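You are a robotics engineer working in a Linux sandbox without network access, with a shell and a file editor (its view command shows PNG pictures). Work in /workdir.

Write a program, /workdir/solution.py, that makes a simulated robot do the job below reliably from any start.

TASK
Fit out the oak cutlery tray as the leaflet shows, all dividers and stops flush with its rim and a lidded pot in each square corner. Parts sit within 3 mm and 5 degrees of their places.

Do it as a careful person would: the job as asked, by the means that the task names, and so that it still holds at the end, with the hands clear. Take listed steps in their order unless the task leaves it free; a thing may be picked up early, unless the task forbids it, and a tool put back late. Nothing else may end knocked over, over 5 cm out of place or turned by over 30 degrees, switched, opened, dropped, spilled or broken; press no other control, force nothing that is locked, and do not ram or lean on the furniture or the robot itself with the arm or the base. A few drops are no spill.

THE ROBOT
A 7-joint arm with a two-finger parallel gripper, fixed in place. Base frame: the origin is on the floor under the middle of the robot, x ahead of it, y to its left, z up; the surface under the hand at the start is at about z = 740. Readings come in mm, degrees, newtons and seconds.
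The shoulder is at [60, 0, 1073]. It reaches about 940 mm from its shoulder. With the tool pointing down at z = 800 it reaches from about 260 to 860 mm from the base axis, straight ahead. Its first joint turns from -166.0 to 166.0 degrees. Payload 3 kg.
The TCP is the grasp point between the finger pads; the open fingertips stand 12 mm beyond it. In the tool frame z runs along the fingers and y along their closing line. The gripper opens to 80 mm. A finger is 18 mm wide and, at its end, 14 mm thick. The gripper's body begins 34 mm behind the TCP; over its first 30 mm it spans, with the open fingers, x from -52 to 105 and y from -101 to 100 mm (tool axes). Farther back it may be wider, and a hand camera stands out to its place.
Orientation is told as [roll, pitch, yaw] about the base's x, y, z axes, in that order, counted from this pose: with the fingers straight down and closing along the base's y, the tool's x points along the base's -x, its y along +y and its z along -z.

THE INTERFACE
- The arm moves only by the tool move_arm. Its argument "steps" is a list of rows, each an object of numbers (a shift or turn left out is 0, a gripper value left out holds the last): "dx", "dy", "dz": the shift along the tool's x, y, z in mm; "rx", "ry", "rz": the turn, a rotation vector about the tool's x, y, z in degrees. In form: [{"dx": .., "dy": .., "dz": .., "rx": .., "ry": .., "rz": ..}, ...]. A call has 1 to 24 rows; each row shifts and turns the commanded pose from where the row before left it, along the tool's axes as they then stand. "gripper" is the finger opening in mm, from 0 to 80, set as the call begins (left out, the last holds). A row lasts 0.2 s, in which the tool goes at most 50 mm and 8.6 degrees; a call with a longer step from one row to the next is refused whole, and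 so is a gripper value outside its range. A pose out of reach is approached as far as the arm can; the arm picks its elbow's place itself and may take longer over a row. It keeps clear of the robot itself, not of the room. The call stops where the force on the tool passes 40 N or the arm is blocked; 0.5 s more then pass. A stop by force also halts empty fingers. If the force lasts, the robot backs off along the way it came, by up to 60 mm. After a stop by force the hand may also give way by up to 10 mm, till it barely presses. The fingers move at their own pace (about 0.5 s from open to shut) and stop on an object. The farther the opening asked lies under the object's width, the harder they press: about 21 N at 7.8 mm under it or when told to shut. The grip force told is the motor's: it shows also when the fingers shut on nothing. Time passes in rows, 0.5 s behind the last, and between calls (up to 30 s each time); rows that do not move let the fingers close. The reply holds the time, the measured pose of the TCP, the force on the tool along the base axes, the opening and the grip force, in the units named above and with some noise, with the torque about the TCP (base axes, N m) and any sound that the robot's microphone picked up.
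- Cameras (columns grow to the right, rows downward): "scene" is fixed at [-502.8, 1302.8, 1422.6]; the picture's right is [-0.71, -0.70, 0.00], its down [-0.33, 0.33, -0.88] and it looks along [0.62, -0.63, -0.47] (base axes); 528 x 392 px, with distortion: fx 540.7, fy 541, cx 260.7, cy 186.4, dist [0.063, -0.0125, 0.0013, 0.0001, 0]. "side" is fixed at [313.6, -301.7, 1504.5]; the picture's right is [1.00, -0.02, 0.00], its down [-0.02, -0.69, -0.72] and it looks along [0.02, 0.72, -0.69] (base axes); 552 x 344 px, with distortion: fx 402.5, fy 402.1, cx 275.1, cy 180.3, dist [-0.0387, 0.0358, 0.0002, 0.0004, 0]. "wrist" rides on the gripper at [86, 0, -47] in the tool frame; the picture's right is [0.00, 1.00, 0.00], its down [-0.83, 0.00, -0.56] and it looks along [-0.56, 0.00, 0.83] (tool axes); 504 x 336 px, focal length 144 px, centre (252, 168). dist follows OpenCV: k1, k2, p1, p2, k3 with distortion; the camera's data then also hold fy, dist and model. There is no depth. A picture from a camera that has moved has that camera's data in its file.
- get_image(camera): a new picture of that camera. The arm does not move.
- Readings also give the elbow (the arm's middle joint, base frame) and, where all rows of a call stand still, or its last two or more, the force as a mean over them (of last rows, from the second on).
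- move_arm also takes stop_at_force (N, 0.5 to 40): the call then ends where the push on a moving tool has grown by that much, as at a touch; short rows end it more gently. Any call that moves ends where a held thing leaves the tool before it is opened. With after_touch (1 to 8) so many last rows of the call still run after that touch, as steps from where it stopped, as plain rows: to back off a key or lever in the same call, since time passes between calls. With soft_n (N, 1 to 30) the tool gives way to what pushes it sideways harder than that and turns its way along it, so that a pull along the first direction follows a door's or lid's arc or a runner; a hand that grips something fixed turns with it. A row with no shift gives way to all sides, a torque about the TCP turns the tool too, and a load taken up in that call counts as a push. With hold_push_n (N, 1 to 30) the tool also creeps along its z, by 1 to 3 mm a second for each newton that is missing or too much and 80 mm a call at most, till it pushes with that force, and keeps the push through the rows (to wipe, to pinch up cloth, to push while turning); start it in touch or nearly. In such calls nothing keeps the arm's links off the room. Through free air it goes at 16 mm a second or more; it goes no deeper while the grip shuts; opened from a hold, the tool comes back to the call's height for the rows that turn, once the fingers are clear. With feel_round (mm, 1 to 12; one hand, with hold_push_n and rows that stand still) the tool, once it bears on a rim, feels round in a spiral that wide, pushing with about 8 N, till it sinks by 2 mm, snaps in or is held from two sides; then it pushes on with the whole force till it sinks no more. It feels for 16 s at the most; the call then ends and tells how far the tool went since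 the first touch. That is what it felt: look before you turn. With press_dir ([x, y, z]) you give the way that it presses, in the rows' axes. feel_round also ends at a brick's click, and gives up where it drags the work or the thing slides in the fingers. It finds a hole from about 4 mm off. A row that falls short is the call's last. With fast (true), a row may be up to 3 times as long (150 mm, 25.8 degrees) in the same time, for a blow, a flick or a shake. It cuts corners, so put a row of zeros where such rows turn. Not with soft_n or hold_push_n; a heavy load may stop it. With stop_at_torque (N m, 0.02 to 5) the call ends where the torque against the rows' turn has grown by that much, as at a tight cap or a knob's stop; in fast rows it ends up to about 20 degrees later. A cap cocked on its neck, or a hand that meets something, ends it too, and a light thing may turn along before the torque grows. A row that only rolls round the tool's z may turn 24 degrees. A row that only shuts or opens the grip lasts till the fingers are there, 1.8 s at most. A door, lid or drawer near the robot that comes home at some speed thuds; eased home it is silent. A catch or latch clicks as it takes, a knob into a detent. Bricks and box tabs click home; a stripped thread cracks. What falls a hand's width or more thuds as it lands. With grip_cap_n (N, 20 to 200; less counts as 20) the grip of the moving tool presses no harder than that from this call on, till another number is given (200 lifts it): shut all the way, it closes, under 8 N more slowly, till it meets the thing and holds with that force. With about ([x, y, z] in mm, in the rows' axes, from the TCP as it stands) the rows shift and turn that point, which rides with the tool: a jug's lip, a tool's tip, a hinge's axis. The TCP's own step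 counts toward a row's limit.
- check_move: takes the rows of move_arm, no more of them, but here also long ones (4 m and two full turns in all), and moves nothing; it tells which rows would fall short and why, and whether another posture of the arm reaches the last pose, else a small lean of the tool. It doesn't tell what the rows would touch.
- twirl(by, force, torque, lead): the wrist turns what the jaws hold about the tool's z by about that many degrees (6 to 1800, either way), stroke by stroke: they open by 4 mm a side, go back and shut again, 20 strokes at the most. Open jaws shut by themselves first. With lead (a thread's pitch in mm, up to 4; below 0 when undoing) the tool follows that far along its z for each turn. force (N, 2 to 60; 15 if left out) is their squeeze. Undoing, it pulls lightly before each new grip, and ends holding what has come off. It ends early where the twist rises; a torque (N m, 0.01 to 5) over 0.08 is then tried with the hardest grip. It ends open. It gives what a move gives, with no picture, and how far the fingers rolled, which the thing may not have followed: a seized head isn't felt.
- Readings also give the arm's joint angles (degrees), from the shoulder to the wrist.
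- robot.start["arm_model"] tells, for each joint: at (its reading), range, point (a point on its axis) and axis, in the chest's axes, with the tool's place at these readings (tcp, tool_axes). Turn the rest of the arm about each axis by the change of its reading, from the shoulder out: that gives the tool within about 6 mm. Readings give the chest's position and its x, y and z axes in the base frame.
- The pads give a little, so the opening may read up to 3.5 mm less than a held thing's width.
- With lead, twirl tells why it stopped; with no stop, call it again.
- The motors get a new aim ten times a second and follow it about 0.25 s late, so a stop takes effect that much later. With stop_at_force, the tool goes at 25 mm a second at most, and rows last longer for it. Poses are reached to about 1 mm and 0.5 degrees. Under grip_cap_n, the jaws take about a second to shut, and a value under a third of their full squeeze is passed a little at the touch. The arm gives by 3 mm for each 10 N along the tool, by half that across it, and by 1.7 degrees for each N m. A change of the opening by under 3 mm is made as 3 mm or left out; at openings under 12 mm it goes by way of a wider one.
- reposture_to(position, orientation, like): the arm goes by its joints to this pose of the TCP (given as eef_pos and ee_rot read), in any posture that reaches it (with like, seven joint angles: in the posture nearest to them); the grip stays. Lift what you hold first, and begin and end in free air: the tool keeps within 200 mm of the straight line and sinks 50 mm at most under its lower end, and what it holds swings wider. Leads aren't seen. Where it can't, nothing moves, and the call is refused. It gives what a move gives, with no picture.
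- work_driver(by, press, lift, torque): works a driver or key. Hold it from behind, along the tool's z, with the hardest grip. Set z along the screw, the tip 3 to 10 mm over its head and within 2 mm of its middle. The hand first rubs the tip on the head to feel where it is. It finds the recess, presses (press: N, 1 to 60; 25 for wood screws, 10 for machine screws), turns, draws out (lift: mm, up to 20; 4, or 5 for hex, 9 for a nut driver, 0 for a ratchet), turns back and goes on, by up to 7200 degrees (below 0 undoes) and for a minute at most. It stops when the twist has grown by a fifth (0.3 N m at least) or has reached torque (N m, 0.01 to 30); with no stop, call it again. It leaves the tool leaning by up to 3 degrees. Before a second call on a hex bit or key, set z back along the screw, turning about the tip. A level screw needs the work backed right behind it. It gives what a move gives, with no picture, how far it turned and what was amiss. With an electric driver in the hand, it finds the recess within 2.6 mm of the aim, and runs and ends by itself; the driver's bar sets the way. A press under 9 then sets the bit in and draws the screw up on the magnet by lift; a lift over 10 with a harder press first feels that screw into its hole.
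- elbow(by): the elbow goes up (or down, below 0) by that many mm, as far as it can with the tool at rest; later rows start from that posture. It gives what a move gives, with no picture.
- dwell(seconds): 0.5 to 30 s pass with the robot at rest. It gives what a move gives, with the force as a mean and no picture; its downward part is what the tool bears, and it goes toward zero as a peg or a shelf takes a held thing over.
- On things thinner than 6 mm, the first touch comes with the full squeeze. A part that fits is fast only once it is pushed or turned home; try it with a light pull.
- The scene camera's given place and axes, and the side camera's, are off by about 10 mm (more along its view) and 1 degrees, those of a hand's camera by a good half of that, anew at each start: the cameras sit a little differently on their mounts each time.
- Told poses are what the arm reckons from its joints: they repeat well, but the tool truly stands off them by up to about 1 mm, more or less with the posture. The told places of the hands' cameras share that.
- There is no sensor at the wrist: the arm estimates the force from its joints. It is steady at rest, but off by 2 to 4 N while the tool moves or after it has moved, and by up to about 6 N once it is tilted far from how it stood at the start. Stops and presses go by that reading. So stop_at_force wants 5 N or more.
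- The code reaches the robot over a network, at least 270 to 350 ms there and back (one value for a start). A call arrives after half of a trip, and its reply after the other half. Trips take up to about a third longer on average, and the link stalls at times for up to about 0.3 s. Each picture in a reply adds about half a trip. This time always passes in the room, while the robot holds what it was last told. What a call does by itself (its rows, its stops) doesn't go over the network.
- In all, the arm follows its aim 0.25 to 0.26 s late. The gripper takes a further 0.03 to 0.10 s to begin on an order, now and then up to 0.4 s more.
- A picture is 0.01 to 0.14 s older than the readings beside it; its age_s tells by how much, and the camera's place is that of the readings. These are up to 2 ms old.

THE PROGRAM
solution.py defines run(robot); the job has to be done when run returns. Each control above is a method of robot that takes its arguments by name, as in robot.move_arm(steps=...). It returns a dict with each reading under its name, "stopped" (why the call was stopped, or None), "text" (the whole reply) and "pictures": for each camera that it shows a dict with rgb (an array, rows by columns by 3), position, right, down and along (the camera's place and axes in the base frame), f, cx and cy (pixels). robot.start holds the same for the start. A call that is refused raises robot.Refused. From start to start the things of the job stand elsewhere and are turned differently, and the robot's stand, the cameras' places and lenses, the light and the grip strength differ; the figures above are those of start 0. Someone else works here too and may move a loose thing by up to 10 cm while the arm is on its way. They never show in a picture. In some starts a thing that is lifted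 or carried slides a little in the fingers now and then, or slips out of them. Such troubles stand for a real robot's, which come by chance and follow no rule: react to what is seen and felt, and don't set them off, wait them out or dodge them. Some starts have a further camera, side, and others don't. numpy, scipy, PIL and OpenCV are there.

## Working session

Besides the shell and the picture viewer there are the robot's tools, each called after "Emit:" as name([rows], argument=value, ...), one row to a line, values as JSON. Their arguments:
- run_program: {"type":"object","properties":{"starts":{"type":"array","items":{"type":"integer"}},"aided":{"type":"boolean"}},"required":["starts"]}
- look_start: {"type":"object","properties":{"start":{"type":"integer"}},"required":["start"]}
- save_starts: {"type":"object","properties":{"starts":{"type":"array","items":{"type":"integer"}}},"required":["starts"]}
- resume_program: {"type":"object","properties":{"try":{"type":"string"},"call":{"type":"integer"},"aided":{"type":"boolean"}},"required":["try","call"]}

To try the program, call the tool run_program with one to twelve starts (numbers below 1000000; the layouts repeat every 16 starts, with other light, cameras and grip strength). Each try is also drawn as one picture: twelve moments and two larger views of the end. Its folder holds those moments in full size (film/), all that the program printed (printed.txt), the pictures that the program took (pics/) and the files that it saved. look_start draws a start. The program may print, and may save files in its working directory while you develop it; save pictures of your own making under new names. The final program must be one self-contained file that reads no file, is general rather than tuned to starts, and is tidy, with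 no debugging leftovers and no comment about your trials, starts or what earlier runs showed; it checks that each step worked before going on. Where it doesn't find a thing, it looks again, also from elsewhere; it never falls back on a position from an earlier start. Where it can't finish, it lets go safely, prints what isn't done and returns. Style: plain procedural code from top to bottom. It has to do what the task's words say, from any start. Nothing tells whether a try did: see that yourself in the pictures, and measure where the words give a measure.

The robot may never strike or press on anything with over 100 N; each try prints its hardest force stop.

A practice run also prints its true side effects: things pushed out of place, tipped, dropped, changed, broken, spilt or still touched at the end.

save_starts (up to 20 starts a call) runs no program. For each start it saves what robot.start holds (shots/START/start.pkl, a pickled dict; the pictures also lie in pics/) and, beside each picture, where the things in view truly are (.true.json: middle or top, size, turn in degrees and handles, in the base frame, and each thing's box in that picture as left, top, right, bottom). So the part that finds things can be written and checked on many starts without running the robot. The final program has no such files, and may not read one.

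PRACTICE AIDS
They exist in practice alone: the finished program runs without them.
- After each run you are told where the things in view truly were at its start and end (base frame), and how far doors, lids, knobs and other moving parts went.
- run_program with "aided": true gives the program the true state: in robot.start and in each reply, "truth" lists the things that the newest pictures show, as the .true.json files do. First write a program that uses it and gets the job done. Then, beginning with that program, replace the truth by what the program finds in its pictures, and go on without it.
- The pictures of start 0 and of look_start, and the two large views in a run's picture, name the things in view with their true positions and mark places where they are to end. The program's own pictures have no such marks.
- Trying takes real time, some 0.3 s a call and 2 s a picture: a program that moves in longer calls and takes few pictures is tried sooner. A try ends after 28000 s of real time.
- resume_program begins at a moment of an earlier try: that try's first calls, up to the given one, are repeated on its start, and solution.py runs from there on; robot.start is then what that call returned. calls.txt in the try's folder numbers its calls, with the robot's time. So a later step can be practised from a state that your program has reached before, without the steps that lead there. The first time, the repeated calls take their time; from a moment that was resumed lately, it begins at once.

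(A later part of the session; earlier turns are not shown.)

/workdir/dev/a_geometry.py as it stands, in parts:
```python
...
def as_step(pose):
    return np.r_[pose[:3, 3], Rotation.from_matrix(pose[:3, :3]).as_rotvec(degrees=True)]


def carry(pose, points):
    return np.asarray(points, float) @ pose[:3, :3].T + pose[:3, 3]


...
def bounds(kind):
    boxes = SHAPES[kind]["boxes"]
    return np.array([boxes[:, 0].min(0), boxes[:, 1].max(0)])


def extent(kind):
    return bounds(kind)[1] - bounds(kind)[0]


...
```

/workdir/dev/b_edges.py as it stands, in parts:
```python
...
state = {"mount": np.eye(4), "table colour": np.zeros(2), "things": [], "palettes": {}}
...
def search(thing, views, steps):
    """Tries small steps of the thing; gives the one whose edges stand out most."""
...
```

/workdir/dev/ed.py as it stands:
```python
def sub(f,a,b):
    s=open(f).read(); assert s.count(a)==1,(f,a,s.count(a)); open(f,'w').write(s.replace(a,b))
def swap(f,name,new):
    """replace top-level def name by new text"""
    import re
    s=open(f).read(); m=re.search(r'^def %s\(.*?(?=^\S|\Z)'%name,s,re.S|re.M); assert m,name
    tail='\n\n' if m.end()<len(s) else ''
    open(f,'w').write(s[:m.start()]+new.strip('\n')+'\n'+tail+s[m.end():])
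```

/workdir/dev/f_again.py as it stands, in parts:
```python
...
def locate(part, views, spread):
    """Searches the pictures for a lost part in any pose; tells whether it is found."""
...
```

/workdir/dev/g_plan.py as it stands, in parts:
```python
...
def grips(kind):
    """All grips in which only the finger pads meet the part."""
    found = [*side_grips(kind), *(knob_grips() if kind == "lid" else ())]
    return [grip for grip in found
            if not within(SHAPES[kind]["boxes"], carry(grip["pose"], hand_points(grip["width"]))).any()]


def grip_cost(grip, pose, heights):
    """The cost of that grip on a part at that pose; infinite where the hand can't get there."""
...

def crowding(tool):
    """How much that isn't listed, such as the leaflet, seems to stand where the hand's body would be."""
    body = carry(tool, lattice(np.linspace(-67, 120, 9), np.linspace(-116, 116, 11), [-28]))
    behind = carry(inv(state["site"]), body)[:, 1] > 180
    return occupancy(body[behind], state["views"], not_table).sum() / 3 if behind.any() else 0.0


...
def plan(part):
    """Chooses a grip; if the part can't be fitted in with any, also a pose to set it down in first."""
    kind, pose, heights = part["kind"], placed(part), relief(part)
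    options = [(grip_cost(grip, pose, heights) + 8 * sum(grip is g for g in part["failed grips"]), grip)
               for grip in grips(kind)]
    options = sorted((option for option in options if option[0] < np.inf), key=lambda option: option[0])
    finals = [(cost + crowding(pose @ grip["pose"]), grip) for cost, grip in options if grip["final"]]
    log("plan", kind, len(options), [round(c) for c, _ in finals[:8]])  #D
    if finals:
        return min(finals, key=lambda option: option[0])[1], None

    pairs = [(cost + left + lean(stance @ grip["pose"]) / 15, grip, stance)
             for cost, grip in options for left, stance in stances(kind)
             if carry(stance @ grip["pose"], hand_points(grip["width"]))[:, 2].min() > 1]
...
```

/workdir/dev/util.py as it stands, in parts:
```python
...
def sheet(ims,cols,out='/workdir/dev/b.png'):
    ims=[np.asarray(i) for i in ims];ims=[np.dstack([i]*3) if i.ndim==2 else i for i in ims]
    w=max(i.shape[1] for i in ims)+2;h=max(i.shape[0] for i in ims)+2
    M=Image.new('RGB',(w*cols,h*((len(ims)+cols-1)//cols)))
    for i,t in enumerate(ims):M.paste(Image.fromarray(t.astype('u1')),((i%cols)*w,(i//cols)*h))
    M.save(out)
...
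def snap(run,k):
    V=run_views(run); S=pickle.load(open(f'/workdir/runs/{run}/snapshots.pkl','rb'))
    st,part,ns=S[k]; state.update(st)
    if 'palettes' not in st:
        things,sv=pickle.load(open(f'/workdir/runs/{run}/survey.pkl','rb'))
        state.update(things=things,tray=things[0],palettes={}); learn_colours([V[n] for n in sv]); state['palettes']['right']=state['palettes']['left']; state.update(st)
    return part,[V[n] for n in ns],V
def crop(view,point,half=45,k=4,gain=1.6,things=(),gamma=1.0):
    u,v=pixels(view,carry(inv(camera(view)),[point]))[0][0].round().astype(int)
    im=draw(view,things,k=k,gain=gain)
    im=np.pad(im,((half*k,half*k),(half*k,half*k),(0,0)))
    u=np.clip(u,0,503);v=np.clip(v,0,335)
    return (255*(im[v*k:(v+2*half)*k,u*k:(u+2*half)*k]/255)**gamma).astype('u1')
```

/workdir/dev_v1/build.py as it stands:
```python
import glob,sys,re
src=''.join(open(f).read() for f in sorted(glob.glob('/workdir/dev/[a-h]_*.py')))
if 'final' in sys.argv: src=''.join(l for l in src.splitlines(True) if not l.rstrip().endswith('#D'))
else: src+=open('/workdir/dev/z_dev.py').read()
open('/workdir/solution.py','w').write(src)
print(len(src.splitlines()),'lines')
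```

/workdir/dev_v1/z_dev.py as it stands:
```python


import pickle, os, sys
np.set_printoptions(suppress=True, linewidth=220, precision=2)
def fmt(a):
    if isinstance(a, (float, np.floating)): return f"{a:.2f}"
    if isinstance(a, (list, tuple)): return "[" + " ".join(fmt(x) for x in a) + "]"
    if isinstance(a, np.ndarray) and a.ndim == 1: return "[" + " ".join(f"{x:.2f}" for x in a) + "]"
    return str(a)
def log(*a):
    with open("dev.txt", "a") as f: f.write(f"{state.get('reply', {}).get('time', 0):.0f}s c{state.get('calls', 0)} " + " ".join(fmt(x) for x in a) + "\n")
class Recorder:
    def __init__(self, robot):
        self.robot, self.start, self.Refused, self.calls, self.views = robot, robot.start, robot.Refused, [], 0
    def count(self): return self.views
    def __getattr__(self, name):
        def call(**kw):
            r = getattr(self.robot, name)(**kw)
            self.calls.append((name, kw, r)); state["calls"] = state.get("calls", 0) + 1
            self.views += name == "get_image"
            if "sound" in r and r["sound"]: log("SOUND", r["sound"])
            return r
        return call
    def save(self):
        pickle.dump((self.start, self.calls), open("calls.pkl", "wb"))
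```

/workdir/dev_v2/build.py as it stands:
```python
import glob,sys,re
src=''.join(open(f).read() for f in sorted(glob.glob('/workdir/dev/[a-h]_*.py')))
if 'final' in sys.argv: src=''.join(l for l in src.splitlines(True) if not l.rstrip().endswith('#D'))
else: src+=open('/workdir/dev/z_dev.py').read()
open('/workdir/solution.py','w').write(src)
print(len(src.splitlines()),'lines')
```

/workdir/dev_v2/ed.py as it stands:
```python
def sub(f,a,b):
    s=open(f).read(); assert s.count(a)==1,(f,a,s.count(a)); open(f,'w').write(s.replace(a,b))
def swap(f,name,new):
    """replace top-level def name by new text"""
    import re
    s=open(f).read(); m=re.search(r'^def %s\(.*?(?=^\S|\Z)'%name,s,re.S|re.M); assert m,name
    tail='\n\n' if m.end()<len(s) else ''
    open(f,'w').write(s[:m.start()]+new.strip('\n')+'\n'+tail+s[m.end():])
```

View /workdir/dev/b.png

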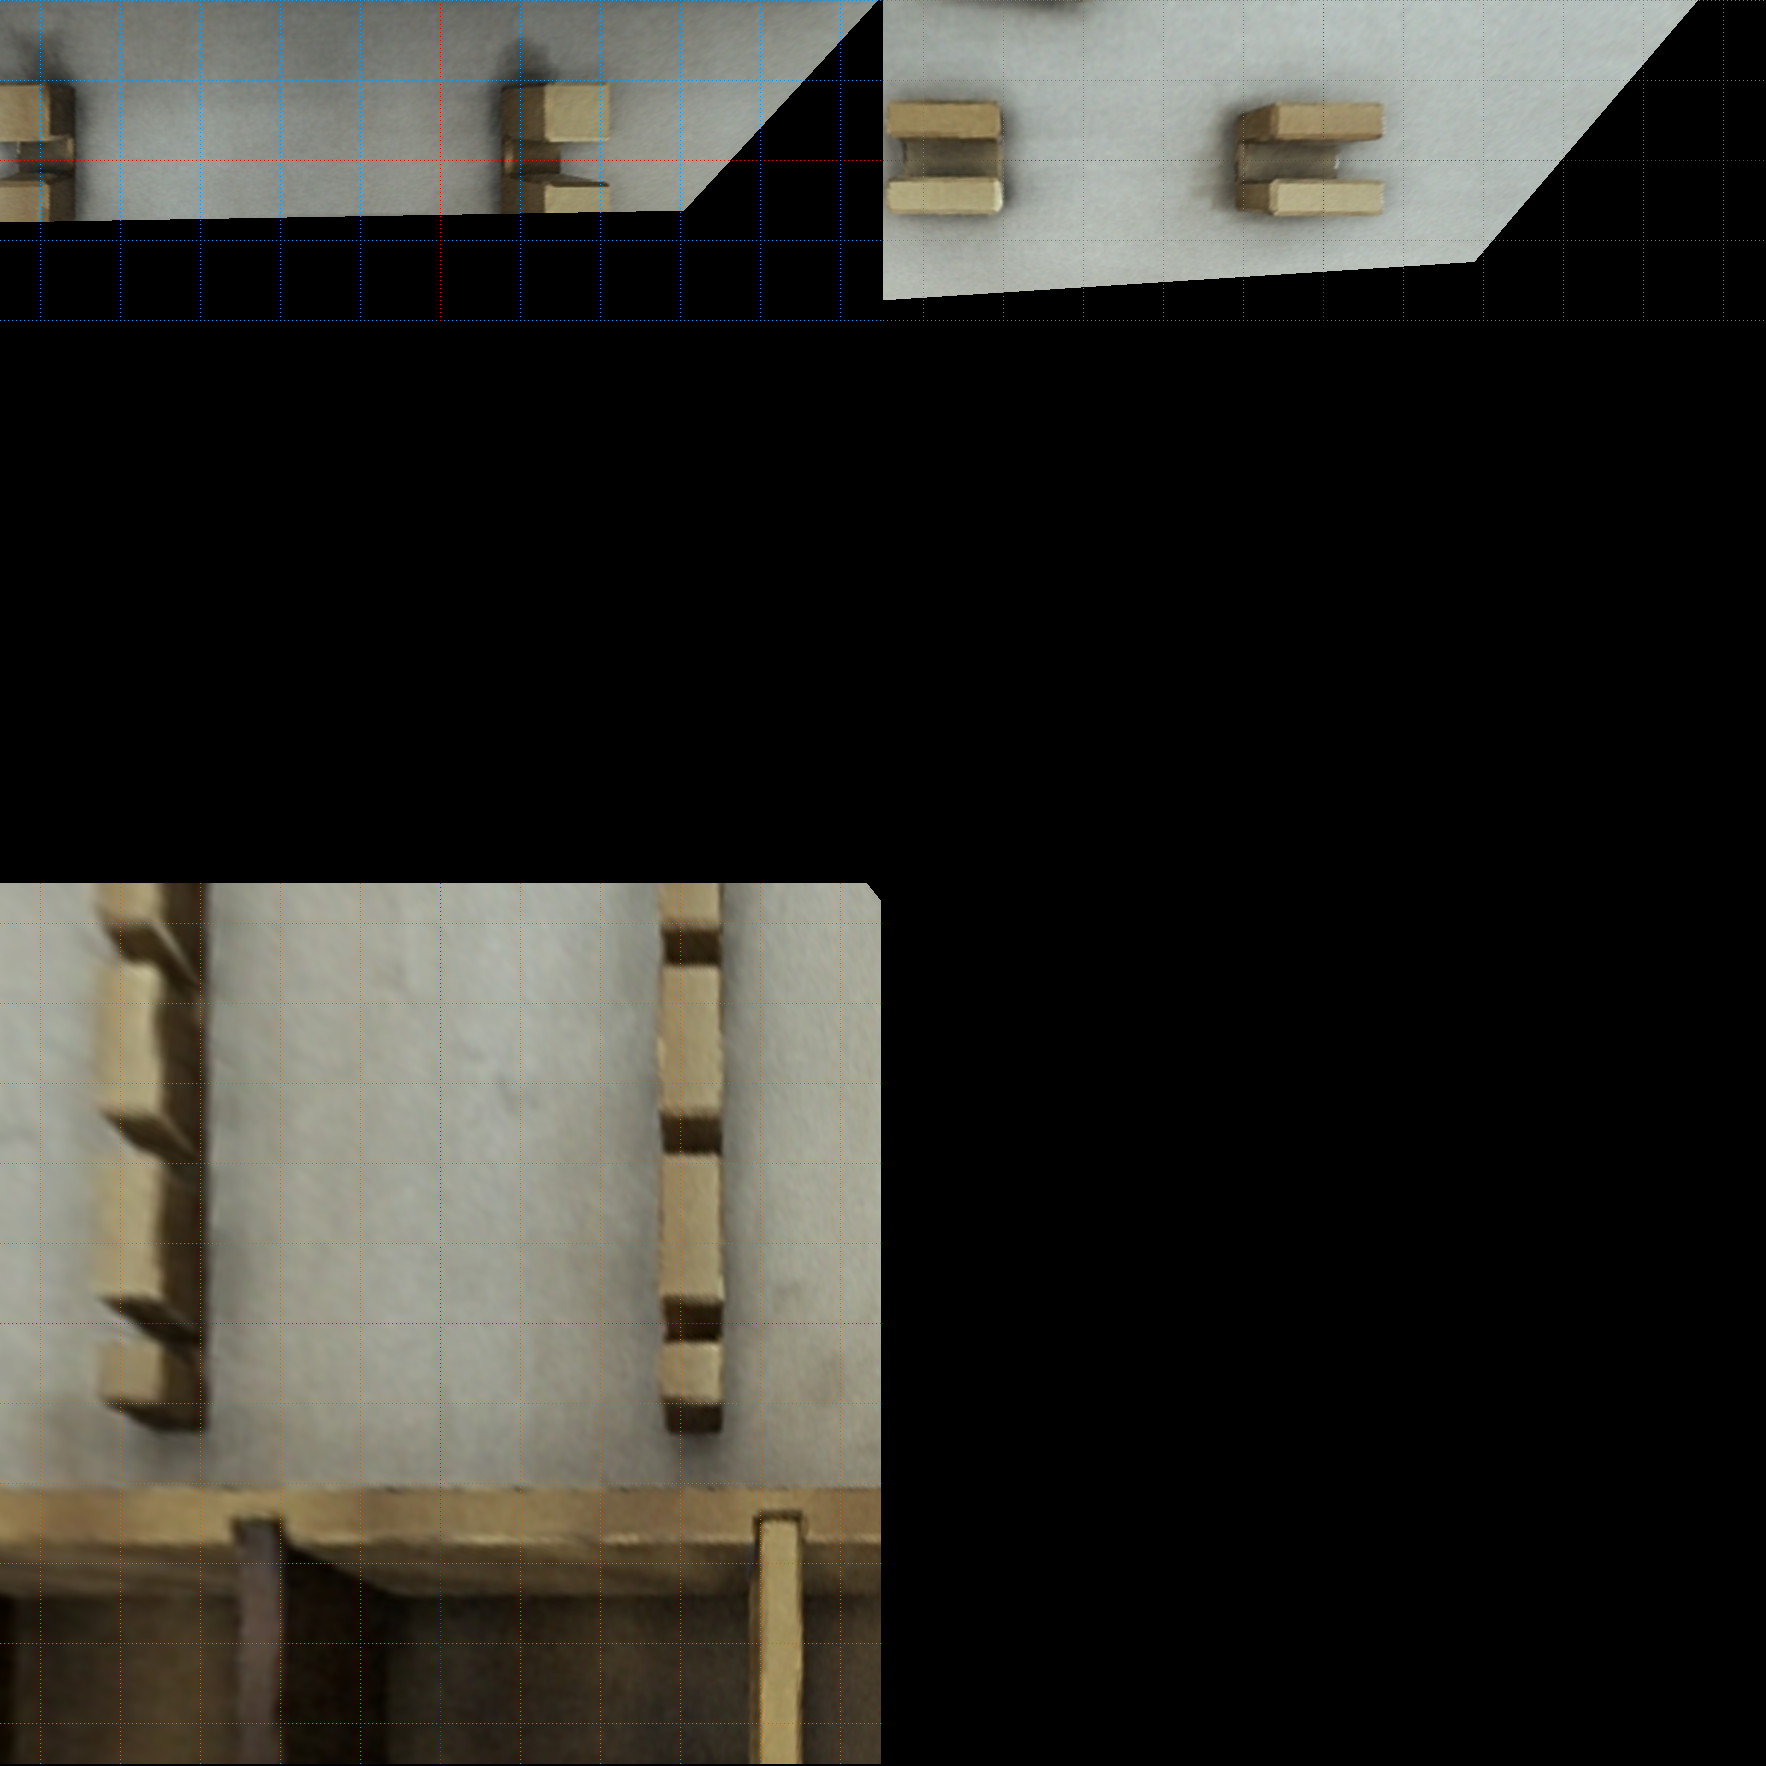

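```bash
cd /workdir/dev; python3 - <<'E'
from ed import *
sub('g_plan.py','''    options = [(grip_cost(grip, pose, heights) + 8 * sum(grip is g for g in part["failed grips"]), grip)
               for grip in grips(kind)]
''','''    options = [(grip_cost(grip, pose, heights) + mistrust(grip, part), grip) for grip in grips(kind)]
''')
sub('g_plan.py','''def crowding(''','''def mistrust(grip, part):
    """The cost of a grip for being like those that have failed on the part."""
    return sum(4 * (grip is failed) + 4 * (norm((grip["pose"] - failed["pose"])[:3, 3]) < 15)
               for failed in part["failed grips"] if failed["width"] == grip["width"])


def crowding(''')
E
python3 build.py
```

```text
1589 lines
```

Emit:
run_program(starts=[16,17,18,20,21,23,26,27], aided=true)

```text
start 16: the program ran to its end; ended at 466 s after 262 calls; force stops 0; side effects: none; picture: runs/016_start16/film.png
truly, at the start (base frame, mm): cross divider middle [457.0, 351.0, 766.0], turned 45.0 degrees; housed divider middle [52.0, 714.0, 766.0], turned -45.0 degrees; plain divider middle [118.0, 648.0, 766.0], turned -45.0 degrees; plain divider middle [19.0, 747.0, 766.0], turned -45.0 degrees; housed divider middle [85.0, 681.0, 766.0], turned -45.0 degrees; lane stop middle [403.0, 191.0, 766.0], turned -45.0 degrees; walnut pot middle [566.0, 276.0, 768.0], turned 7.0 degrees; pot lid middle [481.0, 216.0, 753.0], turned -37.0 degrees; lane stop middle [470.0, 124.0, 766.0], turned -45.0 degrees; walnut pot middle [677.0, 246.0, 768.0], turned 94.0 degrees; pot lid middle [579.0, 114.0, 753.0], turned 126.0 degrees; oak cutlery tray middle [286.0, 499.0, 765.0], turned -45.0 degrees
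truly, at the end (base frame, mm): cross divider middle [335.0, 547.0, 768.0], turned 135.0 degrees; housed divider middle [217.0, 568.0, 768.0], turned -45.0 degrees; plain divider middle [263.0, 522.0, 768.0], turned -45.0 degrees; plain divider middle [310.0, 475.0, 768.0], turned -45.0 degrees; housed divider middle [146.0, 615.0, 762.0], turned -43.0 degrees; lane stop middle [403.0, 191.0, 766.0], turned -45.0 degrees; walnut pot middle [566.0, 276.0, 768.0], turned 7.0 degrees; pot lid middle [481.0, 216.0, 753.0], turned -37.0 degrees; lane stop middle [470.0, 124.0, 766.0], turned -45.0 degrees; walnut pot middle [677.0, 246.0, 768.0], turned 94.0 degrees; pot lid middle [579.0, 114.0, 753.0], turned 126.0 degrees; oak cutlery tray middle [286.0, 499.0, 765.0], turned -45.0 degrees; leaflet middle [500.0, 763.0, 873.0], turned -62.0 degrees
right housed divider: it slipped out of the fingers
right housed divider: the hand can't get at it
right housed divider: the hand can't get at it
right housed divider: the hand can't get at it
right housed divider: the hand can't get at it
right housed divider: the hand can't get at it
right housed divider: the hand can't get at it
right housed divider: the hand can't get at it
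right housed divider: the hand can't get at it
Not fitted: right housed divider, lane stop, lane stop, pot, pot, lid, lid

start 17: the program ran to its end; ended at 1578 s after 831 calls; force stops 0; side effects: none; picture: runs/016_start17/film.png
truly, at the start (base frame, mm): cross divider middle [671.0, -175.0, 766.0], turned 0.0 degrees; housed divider middle [642.0, 369.0, 766.0], turned -90.0 degrees; plain divider middle [642.0, 275.0, 766.0], turned -90.0 degrees; plain divider middle [642.0, 415.0, 766.0], turned -90.0 degrees; housed divider middle [642.0, 322.0, 766.0], turned -90.0 degrees; lane stop middle [520.0, -250.0, 766.0], turned -90.0 degrees; walnut pot middle [811.0, -366.0, 768.0], turned -56.0 degrees; pot lid middle [546.0, -440.0, 753.0], turned -35.0 degrees; lane stop middle [520.0, -345.0, 766.0], turned -90.0 degrees; walnut pot middle [704.0, -287.0, 768.0], turned -40.0 degrees; pot lid middle [715.0, -390.0, 753.0], turned 140.0 degrees; oak cutlery tray middle [655.0, 50.0, 765.0], turned -90.0 degrees
truly, at the end (base frame, mm): cross divider middle [724.0, 51.0, 768.0], turned 90.0 degrees; housed divider middle [656.0, 148.0, 768.0], turned -90.0 degrees; plain divider middle [656.0, 83.0, 768.0], turned -90.0 degrees; plain divider middle [656.0, 18.0, 768.0], turned -90.0 degrees; housed divider middle [656.0, -48.0, 768.0], turned -90.0 degrees; lane stop middle [621.0, 183.0, 768.0], turned -90.0 degrees; walnut pot middle [758.0, -81.0, 774.0], turned 0.0 degrees; pot lid middle [759.0, -81.0, 808.0], turned 1.0 degrees; lane stop middle [621.0, -81.0, 768.0], turned 90.0 degrees; walnut pot middle [757.0, 182.0, 774.0], turned 0.0 degrees; pot lid middle [757.0, 182.0, 808.0], turned -179.0 degrees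; oak cutlery tray middle [656.0, 50.0, 765.0], turned -90.0 degrees; leaflet middle [983.0, -25.0, 873.0], turned -81.0 degrees
plain divider: it slipped out of the fingers
left housed divider: it slipped out of the fingers
right housed divider: it slipped out of the fingers
lane stop: it slipped out of the fingers
pot: it slipped out of the fingers
lid: it slipped out of the fingers
lid: it slipped out of the fingers
The tray is fitted out.

start 18: the program ran to its end; ended at 1157 s after 665 calls; force stops 0; side effects: none; picture: runs/016_start18/film.png
truly, at the start (base frame, mm): cross divider middle [528.0, 421.0, 766.0], turned 45.0 degrees; housed divider middle [123.0, 785.0, 766.0], turned -45.0 degrees; plain divider middle [189.0, 719.0, 766.0], turned -45.0 degrees; plain divider middle [90.0, 818.0, 766.0], turned -45.0 degrees; housed divider middle [156.0, 752.0, 766.0], turned -45.0 degrees; lane stop middle [474.0, 262.0, 766.0], turned -45.0 degrees; walnut pot middle [657.0, 130.0, 768.0], turned -21.0 degrees; pot lid middle [731.0, 463.0, 753.0], turned -168.0 degrees; lane stop middle [541.0, 194.0, 766.0], turned -45.0 degrees; walnut pot middle [553.0, 324.0, 768.0], turned 101.0 degrees; pot lid middle [611.0, 399.0, 753.0], turned 107.0 degrees; oak cutlery tray middle [357.0, 569.0, 765.0], turned -45.0 degrees
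truly, at the end (base frame, mm): cross divider middle [405.0, 617.0, 768.0], turned 135.0 degrees; housed divider middle [287.0, 638.0, 768.0], turned -45.0 degrees; plain divider middle [333.0, 592.0, 768.0], turned -45.0 degrees; plain divider middle [380.0, 546.0, 768.0], turned -45.0 degrees; housed divider middle [427.0, 499.0, 768.0], turned -45.0 degrees; lane stop middle [238.0, 637.0, 768.0], turned -45.0 degrees; walnut pot middle [522.0, 548.0, 774.0], turned -45.0 degrees; pot lid middle [523.0, 547.0, 808.0], turned -135.0 degrees; lane stop middle [426.0, 451.0, 768.0], turned -45.0 degrees; walnut pot middle [335.0, 732.0, 774.0], turned -135.0 degrees; pot lid middle [335.0, 732.0, 808.0], turned 135.0 degrees; oak cutlery tray middle [357.0, 569.0, 765.0], turned -45.0 degrees; leaflet middle [561.0, 857.0, 873.0], turned -59.0 degrees
pot: it slipped out of the fingers
The tray is fitted out.

start 20: the program ran to its end; ended at 185 s after 92 calls; force stops 0; side effects: none; picture: runs/016_start20/film.png
truly, at the start (base frame, mm): cross divider middle [421.0, -598.0, 766.0], turned -45.0 degrees; housed divider middle [785.0, -194.0, 766.0], turned -135.0 degrees; plain divider middle [719.0, -260.0, 766.0], turned -135.0 degrees; plain divider middle [818.0, -161.0, 766.0], turned -135.0 degrees; housed divider middle [752.0, -226.0, 766.0], turned -135.0 degrees; lane stop middle [262.0, -544.0, 766.0], turned -135.0 degrees; walnut pot middle [469.0, -758.0, 768.0], turned 45.0 degrees; pot lid middle [258.0, -772.0, 753.0], turned -134.0 degrees; lane stop middle [194.0, -612.0, 766.0], turned -135.0 degrees; walnut pot middle [379.0, -703.0, 768.0], turned 158.0 degrees; pot lid middle [231.0, -661.0, 753.0],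 turned -121.0 degrees; oak cutlery tray middle [569.0, -428.0, 765.0], turned -135.0 degrees
truly, at the end (base frame, mm): cross divider middle [418.0, -654.0, 753.0], turned -22.0 degrees; housed divider middle [785.0, -194.0, 766.0], turned -135.0 degrees; plain divider middle [719.0, -260.0, 766.0], turned -135.0 degrees; plain divider middle [818.0, -161.0, 766.0], turned -135.0 degrees; housed divider middle [752.0, -226.0, 766.0], turned -135.0 degrees; lane stop middle [262.0, -544.0, 766.0], turned -135.0 degrees; walnut pot middle [469.0, -758.0, 768.0], turned 45.0 degrees; pot lid middle [258.0, -772.0, 753.0], turned -134.0 degrees; lane stop middle [194.0, -612.0, 766.0], turned -135.0 degrees; walnut pot middle [379.0, -703.0, 768.0], turned 158.0 degrees; pot lid middle [231.0, -661.0, 753.0], turned -121.0 degrees; oak cutlery tray middle [569.0, -428.0, 765.0], turned -135.0 degrees; leaflet middle [770.0, -694.0, 873.0], turned -132.0 degrees
cross divider: it slipped out of the fingers
cross divider: the hand can't get at it
cross divider: the hand can't get at it
cross divider: the hand can't get at it
cross divider: the hand can't get at it
cross divider: the hand can't get at it
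cross divider: the hand can't get at it
cross divider: the hand can't get at it
cross divider: the hand can't get at it
Not fitted: cross divider, plain divider, plain divider, left housed divider, right housed divider, lane stop, lane stop, pot, pot, lid, lid

start 21: the program ran to its end; ended at 634 s after 355 calls; force stops 0; side effects: none; picture: runs/016_start21/film.png
truly, at the start (base frame, mm): cross divider middle [457.0, 421.0, 766.0], turned 45.0 degrees; housed divider middle [52.0, 785.0, 766.0], turned -45.0 degrees; plain divider middle [118.0, 719.0, 766.0], turned -45.0 degrees; plain divider middle [19.0, 818.0, 766.0], turned -45.0 degrees; housed divider middle [85.0, 752.0, 766.0], turned -45.0 degrees; lane stop middle [403.0, 262.0, 766.0], turned -45.0 degrees; walnut pot middle [552.0, 351.0, 768.0], turned 88.0 degrees; pot lid middle [508.0, 242.0, 753.0], turned -69.0 degrees; lane stop middle [470.0, 194.0, 766.0], turned -45.0 degrees; walnut pot middle [670.0, 383.0, 768.0], turned 175.0 degrees; pot lid middle [635.0, 191.0, 753.0], turned -34.0 degrees
truly, at the end (base frame, mm): cross divider middle [336.0, 619.0, 768.0], turned 135.0 degrees; housed divider middle [218.0, 640.0, 796.0], turned -45.0 degrees; plain divider middle [265.0, 594.0, 768.0], turned -45.0 degrees; plain divider middle [311.0, 547.0, 768.0], turned -45.0 degrees; housed divider middle [85.0, 752.0, 766.0], turned -45.0 degrees; lane stop middle [403.0, 262.0, 766.0], turned -45.0 degrees; walnut pot middle [552.0, 351.0, 768.0], turned 88.0 degrees; pot lid middle [508.0, 242.0, 753.0], turned -69.0 degrees; lane stop middle [470.0, 194.0, 766.0], turned -45.0 degrees; walnut pot middle [670.0, 383.0, 768.0], turned 175.0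 degrees; pot lid middle [635.0, 191.0, 753.0], turned -34.0 degrees; oak cutlery tray middle [288.0, 571.0, 765.0], turned -45.0 degrees
plain divider: it slipped out of the fingers
left housed divider: it slipped out of the fingers
left housed divider: the hand can't get at it
left housed divider: the hand can't get at it
left housed divider: the hand can't get at it
left housed divider: the hand can't get at it
left housed divider: the hand can't get at it
left housed divider: the hand can't get at it
left housed divider: the hand can't get at it
left housed divider: the hand can't get at it
Not fitted: left housed divider, right housed divider, lane stop, lane stop, pot, pot, lid, lid

start 23: the program ran to its end; ended at 956 s after 630 calls; force stops 0; side effects: none; picture: runs/016_start23/film.png
truly, at the start (base frame, mm): cross divider middle [457.0, 351.0, 766.0], turned 45.0 degrees; housed divider middle [52.0, 714.0, 766.0], turned -45.0 degrees; plain divider middle [118.0, 648.0, 766.0], turned -45.0 degrees; plain divider middle [19.0, 747.0, 766.0], turned -45.0 degrees; housed divider middle [85.0, 681.0, 766.0], turned -45.0 degrees; lane stop middle [403.0, 191.0, 766.0], turned -45.0 degrees; walnut pot middle [530.0, 339.0, 768.0], turned 5.0 degrees; pot lid middle [471.0, 229.0, 753.0], turned 159.0 degrees; lane stop middle [470.0, 124.0, 766.0], turned -45.0 degrees; walnut pot middle [639.0, 438.0, 768.0], turned 40.0 degrees; pot lid middle [623.0, 186.0, 753.0], turned -6.0 degrees; oak cutlery tray middle [286.0, 499.0, 765.0], turned -45.0 degrees
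truly, at the end (base frame, mm): cross divider middle [630.0, 306.0, 744.0], turned -124.0 degrees; housed divider middle [52.0, 714.0, 766.0], turned -45.0 degrees; plain divider middle [118.0, 648.0, 766.0], turned -45.0 degrees; plain divider middle [19.0, 747.0, 766.0], turned -45.0 degrees; housed divider middle [85.0, 681.0, 766.0], turned -45.0 degrees; lane stop middle [403.0, 191.0, 766.0], turned -45.0 degrees; walnut pot middle [530.0, 339.0, 768.0], turned 5.0 degrees; pot lid middle [471.0, 229.0, 753.0], turned 159.0 degrees; lane stop middle [470.0, 124.0, 766.0], turned -45.0 degrees; walnut pot middle [639.0, 438.0, 768.0], turned 40.0 degrees; pot lid middle [623.0, 187.0, 753.0], turned -5.0 degrees
cross divider: it slipped out of the fingers
cross divider: it slipped out of the fingers
cross divider: it does not go in
cross divider: it slipped out of the fingers
cross divider: the hand can't get at it
cross divider: the hand can't get at it
cross divider: the hand can't get at it
cross divider: the hand can't get at it
Not fitted: cross divider, plain divider, plain divider, left housed divider, right housed divider, lane stop, lane stop, pot, pot, lid, lid

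start 26: the program ran to its end; ended at 624 s after 351 calls; force stops 0; side effects: none; picture: runs/016_start26/film.png
truly, at the start (base frame, mm): cross divider middle [521.0, -75.0, 766.0], turned 0.0 degrees; housed divider middle [492.0, 468.0, 766.0], turned -90.0 degrees; plain divider middle [492.0, 375.0, 766.0], turned -90.0 degrees; plain divider middle [492.0, 515.0, 766.0], turned -90.0 degrees; housed divider middle [492.0, 422.0, 766.0], turned -90.0 degrees; lane stop middle [370.0, -150.0, 766.0], turned -90.0 degrees; walnut pot middle [605.0, -186.0, 768.0], turned -141.0 degrees; pot lid middle [442.0, -157.0, 753.0], turned -18.0 degrees; lane stop middle [370.0, -245.0, 766.0], turned -90.0 degrees; walnut pot middle [428.0, -349.0, 768.0], turned 90.0 degrees; pot lid middle [586.0, -293.0, 753.0], turned 62.0 degrees; oak cutlery tray middle [505.0, 150.0, 765.0], turned -90.0 degrees
truly, at the end (base frame, mm): cross divider middle [574.0, 150.0, 768.0], turned 90.0 degrees; housed divider middle [506.0, 248.0, 768.0], turned -90.0 degrees; plain divider middle [505.0, 183.0, 768.0], turned -90.0 degrees; plain divider middle [506.0, 117.0, 768.0], turned -90.0 degrees; housed divider middle [506.0, 52.0, 768.0], turned -90.0 degrees; lane stop middle [471.0, 282.0, 768.0], turned -90.0 degrees; walnut pot middle [605.0, -186.0, 768.0], turned -141.0 degrees; pot lid middle [442.0, -157.0, 753.0], turned -18.0 degrees; lane stop middle [391.0, -112.0, 744.0], turned -26.0 degrees; walnut pot middle [428.0, -349.0, 768.0], turned 90.0 degrees; pot lid middle [586.0, -293.0, 753.0], turned 62.0 degrees; oak cutlery tray middle [506.0, 150.0, 765.0], turned -90.0 degrees
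lane stop: it slipped out of the fingers
lane stop: the hand can't get at it
lane stop: the hand can't get at it
lane stop: the hand can't get at it
lane stop: the hand can't get at it
lane stop: the hand can't get at it
lane stop: the hand can't get at it
lane stop: the hand can't get at it
lane stop: the hand can't get at it
Not fitted: lane stop, pot, pot, lid, lid

start 27: the program ran to its end; ended at 614 s after 328 calls; force stops 0; side effects: none; picture: runs/016_start27/film.png
truly, at the start (base frame, mm): cross divider middle [571.0, -175.0, 766.0], turned 0.0 degrees; housed divider middle [542.0, 368.0, 766.0], turned -90.0 degrees; plain divider middle [542.0, 275.0, 766.0], turned -90.0 degrees; plain divider middle [542.0, 415.0, 766.0], turned -90.0 degrees; housed divider middle [542.0, 322.0, 766.0], turned -90.0 degrees; lane stop middle [420.0, -250.0, 766.0], turned -90.0 degrees; walnut pot middle [666.0, -251.0, 768.0], turned -108.0 degrees; pot lid middle [566.0, -260.0, 753.0], turned 111.0 degrees; lane stop middle [420.0, -345.0, 766.0], turned -90.0 degrees; walnut pot middle [567.0, -477.0, 768.0], turned -35.0 degrees; pot lid middle [678.0, -370.0, 753.0], turned -121.0 degrees; oak cutlery tray middle [555.0, 50.0, 765.0], turned -90.0 degrees; leaflet middle [887.0, 74.0, 873.0], turned -74.0 degrees
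truly, at the end (base frame, mm): cross divider middle [624.0, 50.0, 768.0], turned 90.0 degrees; housed divider middle [556.0, 148.0, 768.0], turned -90.0 degrees; plain divider middle [556.0, 83.0, 768.0], turned -90.0 degrees; plain divider middle [555.0, 17.0, 768.0], turned -90.0 degrees; housed divider middle [555.0, -49.0, 768.0], turned -90.0 degrees; lane stop middle [520.0, 182.0, 768.0], turned 90.0 degrees; walnut pot middle [666.0, -251.0, 768.0], turned -108.0 degrees; pot lid middle [566.0, -260.0, 753.0], turned 111.0 degrees; lane stop middle [514.0, -225.0, 744.0], turned -143.0 degrees; walnut pot middle [567.0, -477.0, 768.0], turned -35.0 degrees; pot lid middle [678.0, -370.0, 753.0], turned -121.0 degrees; oak cutlery tray middle [555.0, 50.0, 765.0], turned -90.0 degrees
plain divider: it slipped out of the fingers
lane stop: it slipped out of the fingers
lane stop: the hand can't get at it
lane stop: the hand can't get at it
lane stop: the hand can't get at it
lane stop: the hand can't get at it
lane stop: the hand can't get at it
lane stop: the hand can't get at it
lane stop: the hand can't get at it
lane stop: the hand can't get at it
Not fitted: lane stop, pot, pot, lid, lid
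```

```bash
cd /workdir/dev; for s in 16 20 21 23 26 27; do echo == $s; grep -B4 -m1 "can't get" ../runs/016_start$s/dev.txt | cut -c1-220; done; cat >> util.py <<'E'
def survey_views(run,V):
    l=[x for x in open(f'/workdir/runs/{run}/dev.txt') if re.search(r'c\d+ tray [0-9]',x)][-1]; c=int(l.split()[1][1:])
    return [v for v in V if v['call']>c][:12]
def scene(run,k=-1):
    part,views,V=snap(run,k); state['views']=survey_views(run,V)
    state['things']=[t for t in state['things']]
    locate(part,views,50); part['lost']=False
    return part,views
E
cat > t.py <<'E'
exec(open('util.py').read())
import os
os.makedirs('stuck',exist_ok=True)
ims=[]
for s in (16,20,21,23,26,27):
    part,views=scene(f'016_start{s}')
    pickle.dump((dict(state),part,views),open(f'stuck/016_{s}.pkl','wb'))
    c=carry(part['pose'],bounds(part['kind']).mean(0)); print(s,as_step(inv(state['site'])@part['pose']))
    h=110 if extent(part['kind'])[0]>100 else 55
    ims+=[crop(v,c,half=h,k=220//h,gain=1.3,things=[part]) for v in views[1:3]]
sheet(ims,4)
E
python3 t.py | grep -v "variants\|locate"
```

```text
== 16
458s c261    locate [0.22 0.21 0.21 0.20] 0.63
458s c261 found True [146.02 615.62 739.43 -0.75 -0.36 47.58] up 1.00 [housed divider [0.22 -0.82 0.57] -43.00 0]
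458s c261 plan right 0 []
458s c261    detour 0 10 inf
458s c261 SETBACK right the hand can't get at it
== 20
177s c91    locate [0.22 0.22 0.22 0.19] 0.58
177s c91 found True [426.04 -635.42 763.15 -27.31 -141.23 87.48] up -0.45 [cross divider [-0.64 -0.31 -0.36] -22.00 116]
177s c91 plan cross 0 []
177s c91    detour 0 10 inf
177s c91 SETBACK cross the hand can't get at it
== 21
626s c354    locate [0.08 0.06 0.05 0.03] 0.54
626s c354 found True [50.89 1170.14 799.31 -121.85 -60.00 41.91] up -0.63 [housed divider [49.76 -424.81 -19.37] -45.00 0]
626s c354 plan left 0 []
626s c354    detour 0 10 inf
626s c354 SETBACK left the hand can't get at it
== 23
948s c629    locate [0.32 0.32 0.32 0.32] 0.61
948s c629 found True [648.84 292.14 744.35 -82.59 -43.62 43.15] up -0.01 [cross divider [-0.69 1.42 -0.17] -124.00 90]
948s c629 plan cross 0 []
948s c629    detour 0 10 inf
948s c629 SETBACK cross the hand can't get at it
== 26
615s c350    locate [0.38 0.38 0.37 0.36] 0.66
615s c350 found True [381.51 -131.35 744.33 25.54 111.89 113.25] up 0.01 [lane stop [-0.18 -0.41 -0.63] -26.00 90]
615s c350 plan stop 0 []
615s c350    detour 0 10 inf
615s c350 SETBACK stop the hand can't get at it
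== 27
606s c327    locate [0.46 0.46 0.46 0.45] 0.70
606s c327 found True [527.11 -242.94 744.12 34.46 -106.35 -105.85] up -0.00 [lane stop [-0.01 0.26 -0.10] -143.00 90]
606s c327 plan stop 0 []
606s c327    detour 0 10 inf
606s c327 SETBACK stop the hand can't get at it
16 [-182.19  -16.15   -0.57   -0.6    -0.68   92.52]
20 [ 248.17   45.24   23.15 -101.     66.69  -41.5 ]
21 [-651.8   319.98   34.37  -13.19    8.18  116.86]
23 [400.59 110.65   4.34 -64.11 -77.46  76.79]
26 [ 281.13 -123.44    4.33   54.81  -87.21  -88.77]
27 [292.08 -27.23   4.12  82.61 -42.06 -41.09]
```

View /workdir/dev/b.png

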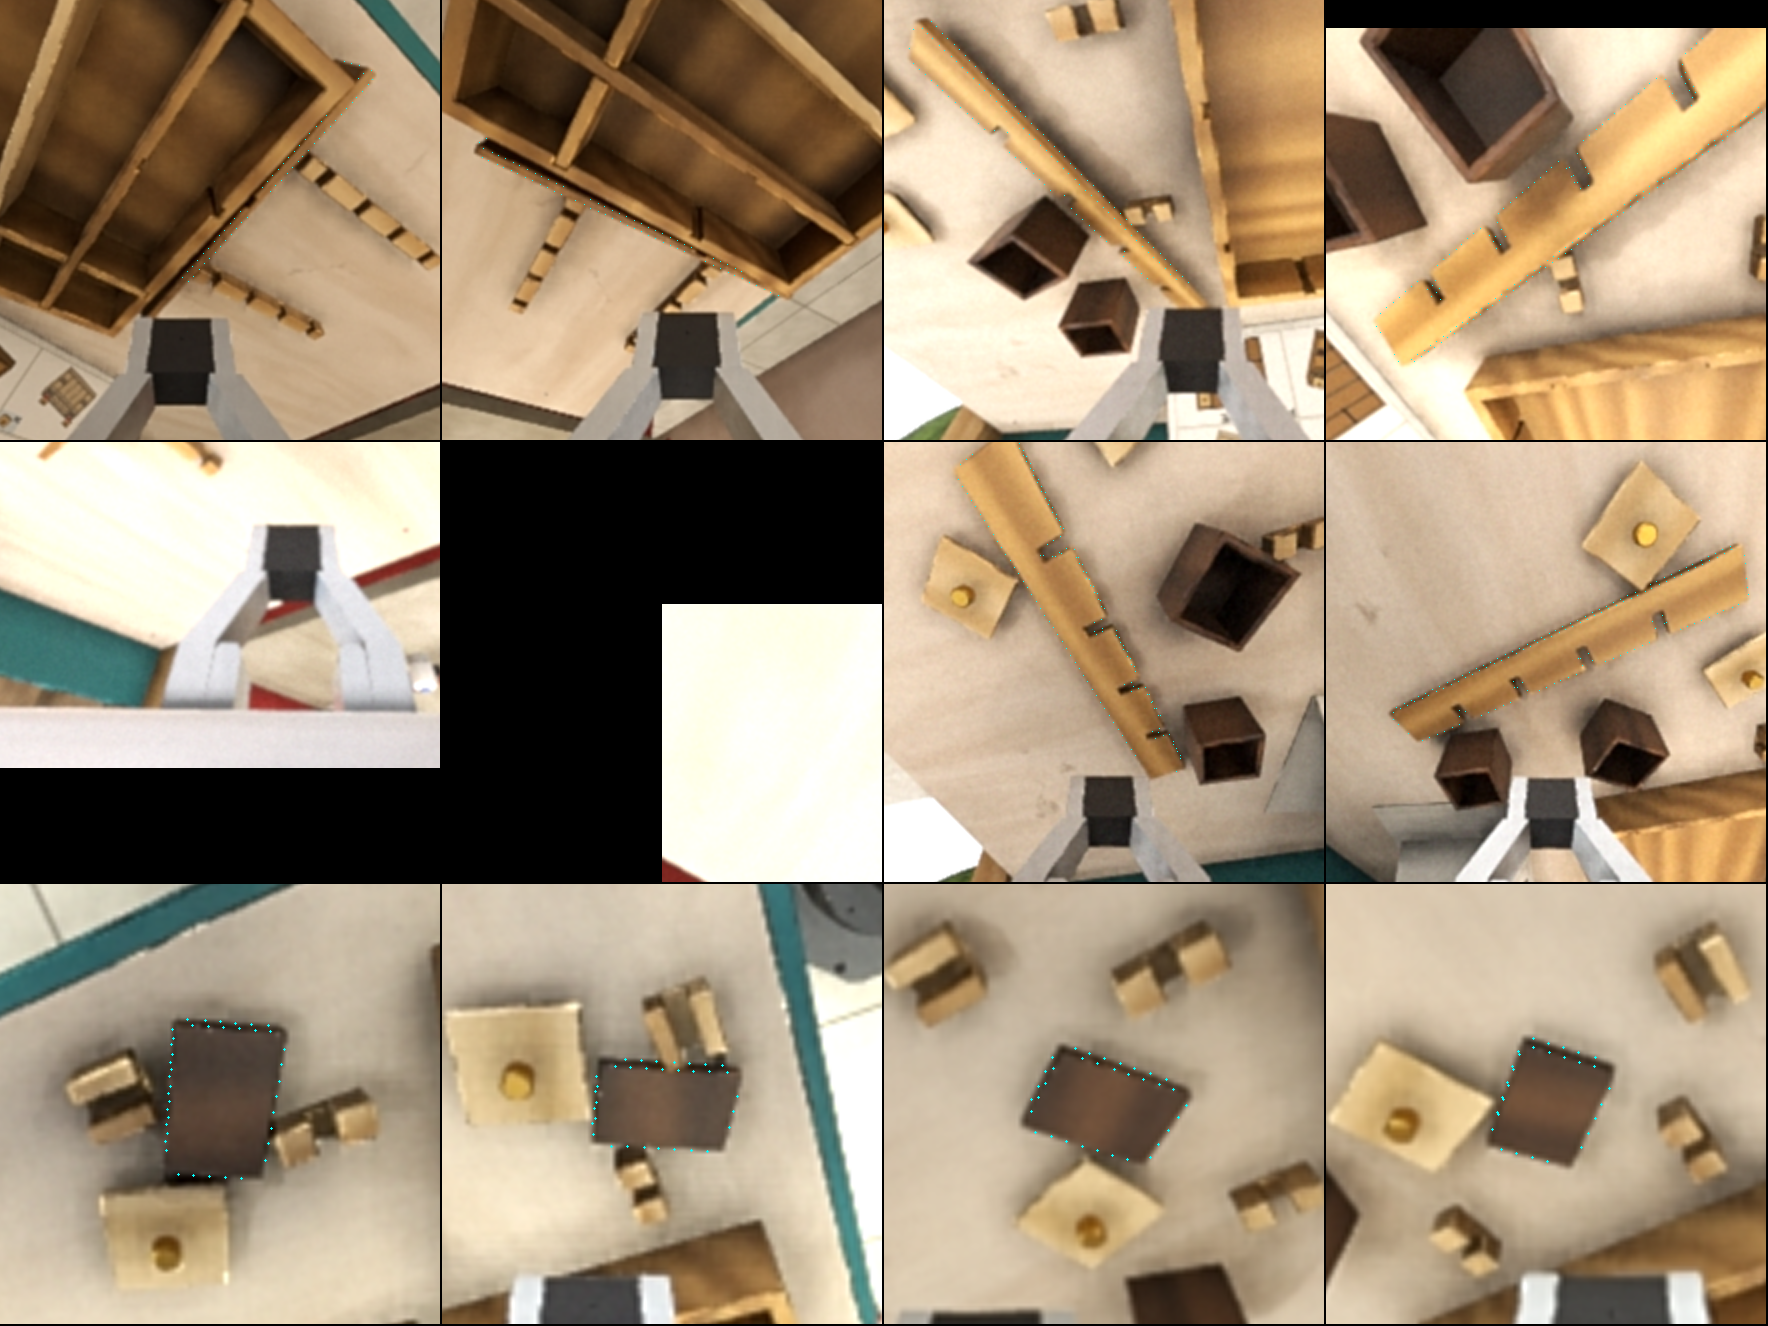

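```bash
cd /workdir/dev; grep -A22 "INJECTED DROP left\|held thing left" ../runs/016_start21/dev.txt | tail -n 26| cut -c1-200 | grep -v variants | head -24; grep -v "variants\|fits\|locate\|   tray" ../runs/016_start23/dev.txt | sed -n 11,70p | cut -c1-190
```

```text
518s c307 INJECTED DROP left [167.50 592.00 827.50]
521s c308 stopped: injected drop [0.30 0.90 -0.80] [167.50 591.90 827.40]
521s c308 SETBACK left it slipped out of the fingers
536s c315    tray 0.51 [-0.34 0.10 0.05 -0.13 -0.07 0.05]
536s c315 seated left 65 [0.18 0.16] [0.70 0.70 -0.61 -0.61] True
559s c328 again left 66 [215.78 638.53 796.56 -0.06 -0.29 43.89]
559s c328    locate [0.07 0.07 0.07 0.05] 0.34
559s c328 found False [236.51 628.67 782.78 -27.71 -16.95 42.16] up 0.85 [housed divider [-9.25 4.38 -5.49] -45.00 5]
593s c341 again left 70 [215.78 638.53 796.56 -0.06 -0.29 43.89]
593s c341    locate [0.20 0.07 0.07 0.06] 0.71
626s c354    locate [0.08 0.06 0.05 0.03] 0.54
626s c354 found True [50.89 1170.14 799.31 -121.85 -60.00 41.91] up -0.63 [housed divider [49.76 -424.81 -19.37] -45.00 0]
626s c354 plan left 0 []
626s c354    detour 0 10 inf
626s c354 SETBACK left the hand can't get at it
626s c354 plan left 0 []
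626s c354    detour 0 10 inf
626s c354 SETBACK left the hand can't get at it
626s c354 plan left 0 []
626s c354    detour 0 10 inf
128s c69 stop [[0.44 0.64 0.74 300 -135] [0.41 0.61 0.66 395 -135] [0.18 0.39 0.48 132 216] [0.10 0.34 0.42 112 274]]
128s c69 lid [[0.29 0.49 0.77 459 17] [0.28 0.53 0.46 322 -59] [0.00 0.41 0.00 -128 321] [0.00 0.22 0.00 -192 80]]
128s c69 [[tray 0] [cross 90] [left 90] [right 90] [plain 90] [plain 90] [pot 85] [pot 50] [stop 0] [stop 1] [lid 38] [lid 24]]
128s c69 plan cross 73 [0 4 5 6 7 9 12 12]
141s c72 pre-grasp cross 23 0.62 [-0.64 0.45 -0.47 0.00 -0.03 0.08]
147s c74 gripped 7.90 [0.43 0.15 0.34 0.24 -0.01 -0.04]
148s c75 stopped: stopped in row 3: the held thing left the tool; the commande [-3.30 1.60 0.30] [447.80 339.10 827.00]
148s c75 SETBACK cross it slipped out of the fingers
174s c88 again cross 24 [457.59 348.81 795.39 -0.02 -0.22 45.00]
174s c88 found True [457.74 349.72 744.43 0.07 0.12 -134.95] up 1.00 [cross divider [-0.73 1.33 -0.43] 45.00 0]
174s c88 plan cross 71 [0 4 5 6 7 9 12 12]
188s c92 pre-grasp cross 28 0.61 [0.35 -0.03 0.11 0.02 -0.02 0.17]
193s c94 gripped 7.90 [-0.03 0.35 -0.08 0.05 0.07 -0.18]
195s c97 INJECTED DROP cross [425.70 387.20 847.60]
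200s c98 stopped: injected drop [-1.80 -1.10 -0.80] [425.90 387.00 847.70]
200s c98 SETBACK cross it slipped out of the fingers
227s c111 again cross 29 [430.64 399.45 815.66 0.23 0.02 -110.60]
227s c111 found True [442.60 383.89 762.34 -48.26 94.26 -94.71] up 0.01 [cross divider [-0.48 0.92 -0.48] 54.00 90]
227s c111 plan cross 4 []
227s c111    detour 4 10 70.50 [131.00 -3.00 22.00 -90.00 -0.00 -0.00] 44.00 [594.03 93.88 904.50 30.37 -86.23 30.37] 0.38 15.16 90.00 -59.72
242s c115 pre-grasp cross 33 0.55 [-0.20 -0.02 0.30 0.01 -0.07 0.04]
247s c117 gripped 43.70 [-0.32 6.60 0.72 -0.36 0.09 -0.45]
271s c130 set down [-0.29 0.33 0.25 0.21 0.10 -0.03] [-2.00 1.00 0.30]
274s c132 plan cross 285 [9 12 15 19 23 23 25 27]
286s c136 pre-grasp cross 37 0.50 [-0.58 3.66 -0.46 0.62 -0.08 0.02]
292s c138 gripped 7.90 [-0.61 1.05 0.31 -0.06 0.18 0.01]
304s c142 drift [30.79 12.32 -15.62 0.60 -6.46 5.71]
308s c145 drift [50.74 0.25 -20.62 0.50 -6.36 5.71]
310s c148 drift [58.75 12.25 -25.62 0.50 -6.36 5.71]
310s c149 hover cross 40 0.57 [-1.81 -0.18 0.78 -0.09 0.06 0.08] 0.00 0
376s c199 settle 24 [49.36 35.21 40.20]
378s c201 drift [48.68 20.28 -37.29 1.98 -4.95 4.72]
378s c202 down 41 0.64 [-2.60 2.00 -1.90] 33.00 [57.60 57.36 85.44 85.19]
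382s c205 drift [22.26 23.54 -11.67 1.99 -4.77 5.72]
385s c208 drift [42.26 11.55 -16.67 1.99 -4.77 5.72]
388s c211 drift [50.27 23.57 -21.77 1.99 -4.77 5.72]
388s c212 hover cross 44 0.62 [-0.02 0.06 -0.02 0.04 0.02 0.02] -0.00 0
452s c262 settle 24 [46.16 49.05 37.97]
456s c264 drift [43.55 27.02 -23.42 2.41 -3.97 6.50]
456s c265 down 45 0.64 [-1.90 1.30 -0.70] 33.00 [45.68 45.38 69.22 68.91]
460s c268 drift [17.75 30.72 -9.23 2.48 -3.96 7.49]
463s c271 drift [38.53 18.24 -13.94 2.48 -3.96 7.49]
466s c274 drift [46.54 30.40 -18.93 2.48 -3.96 7.49]
466s c275 hover cross 48 0.65 [-0.04 0.02 -0.05 0.03 0.05 -0.00] -0.50 0
530s c325 settle 24 [44.85 47.53 35.23]
533s c327 drift [42.62 28.95 -22.78 2.36 -3.78 6.69]
533s c328 down 49 0.65 [-0.80 0.30 -0.50] 33.00 [46.16 45.86 67.05 66.75]
538s c331 drift [17.91 30.96 -8.65 2.43 -3.50 7.69]
541s c334 drift [38.46 18.70 -13.76 2.45 -3.49 8.19]
544s c337 drift [45.88 30.86 -18.15 2.45 -3.49 8.19]
544s c338 hover cross 52 0.64 [0.01 0.01 -0.01 0.01 -0.03 -0.00] 0.50 0
608s c388 settle 24 [46.07 48.09 34.17]
610s c390 drift [44.59 28.09 -37.89 2.50 -3.83 6.80]
610s c391 down 53 0.66 [-2.20 0.40 -2.10] 33.00 [60.33 60.01 83.15 82.84]
614s c394 drift [17.55 30.64 -9.77 2.54 -3.83 7.82]
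617s c397 drift [37.54 18.67 -14.77 2.54 -3.83 7.82]
620s c400 drift [45.53 30.69 -19.37 2.54 -3.83 7.82]
620s c401 hover cross 56 0.65 [-0.10 -0.05 -0.10 -0.05 0.13 -0.01] -0.00 0.60
684s c451 settle 24 [45.88 53.23 35.60]
686s c453 drift [43.74 30.58 -40.49 2.31 -3.47 7.82]
```

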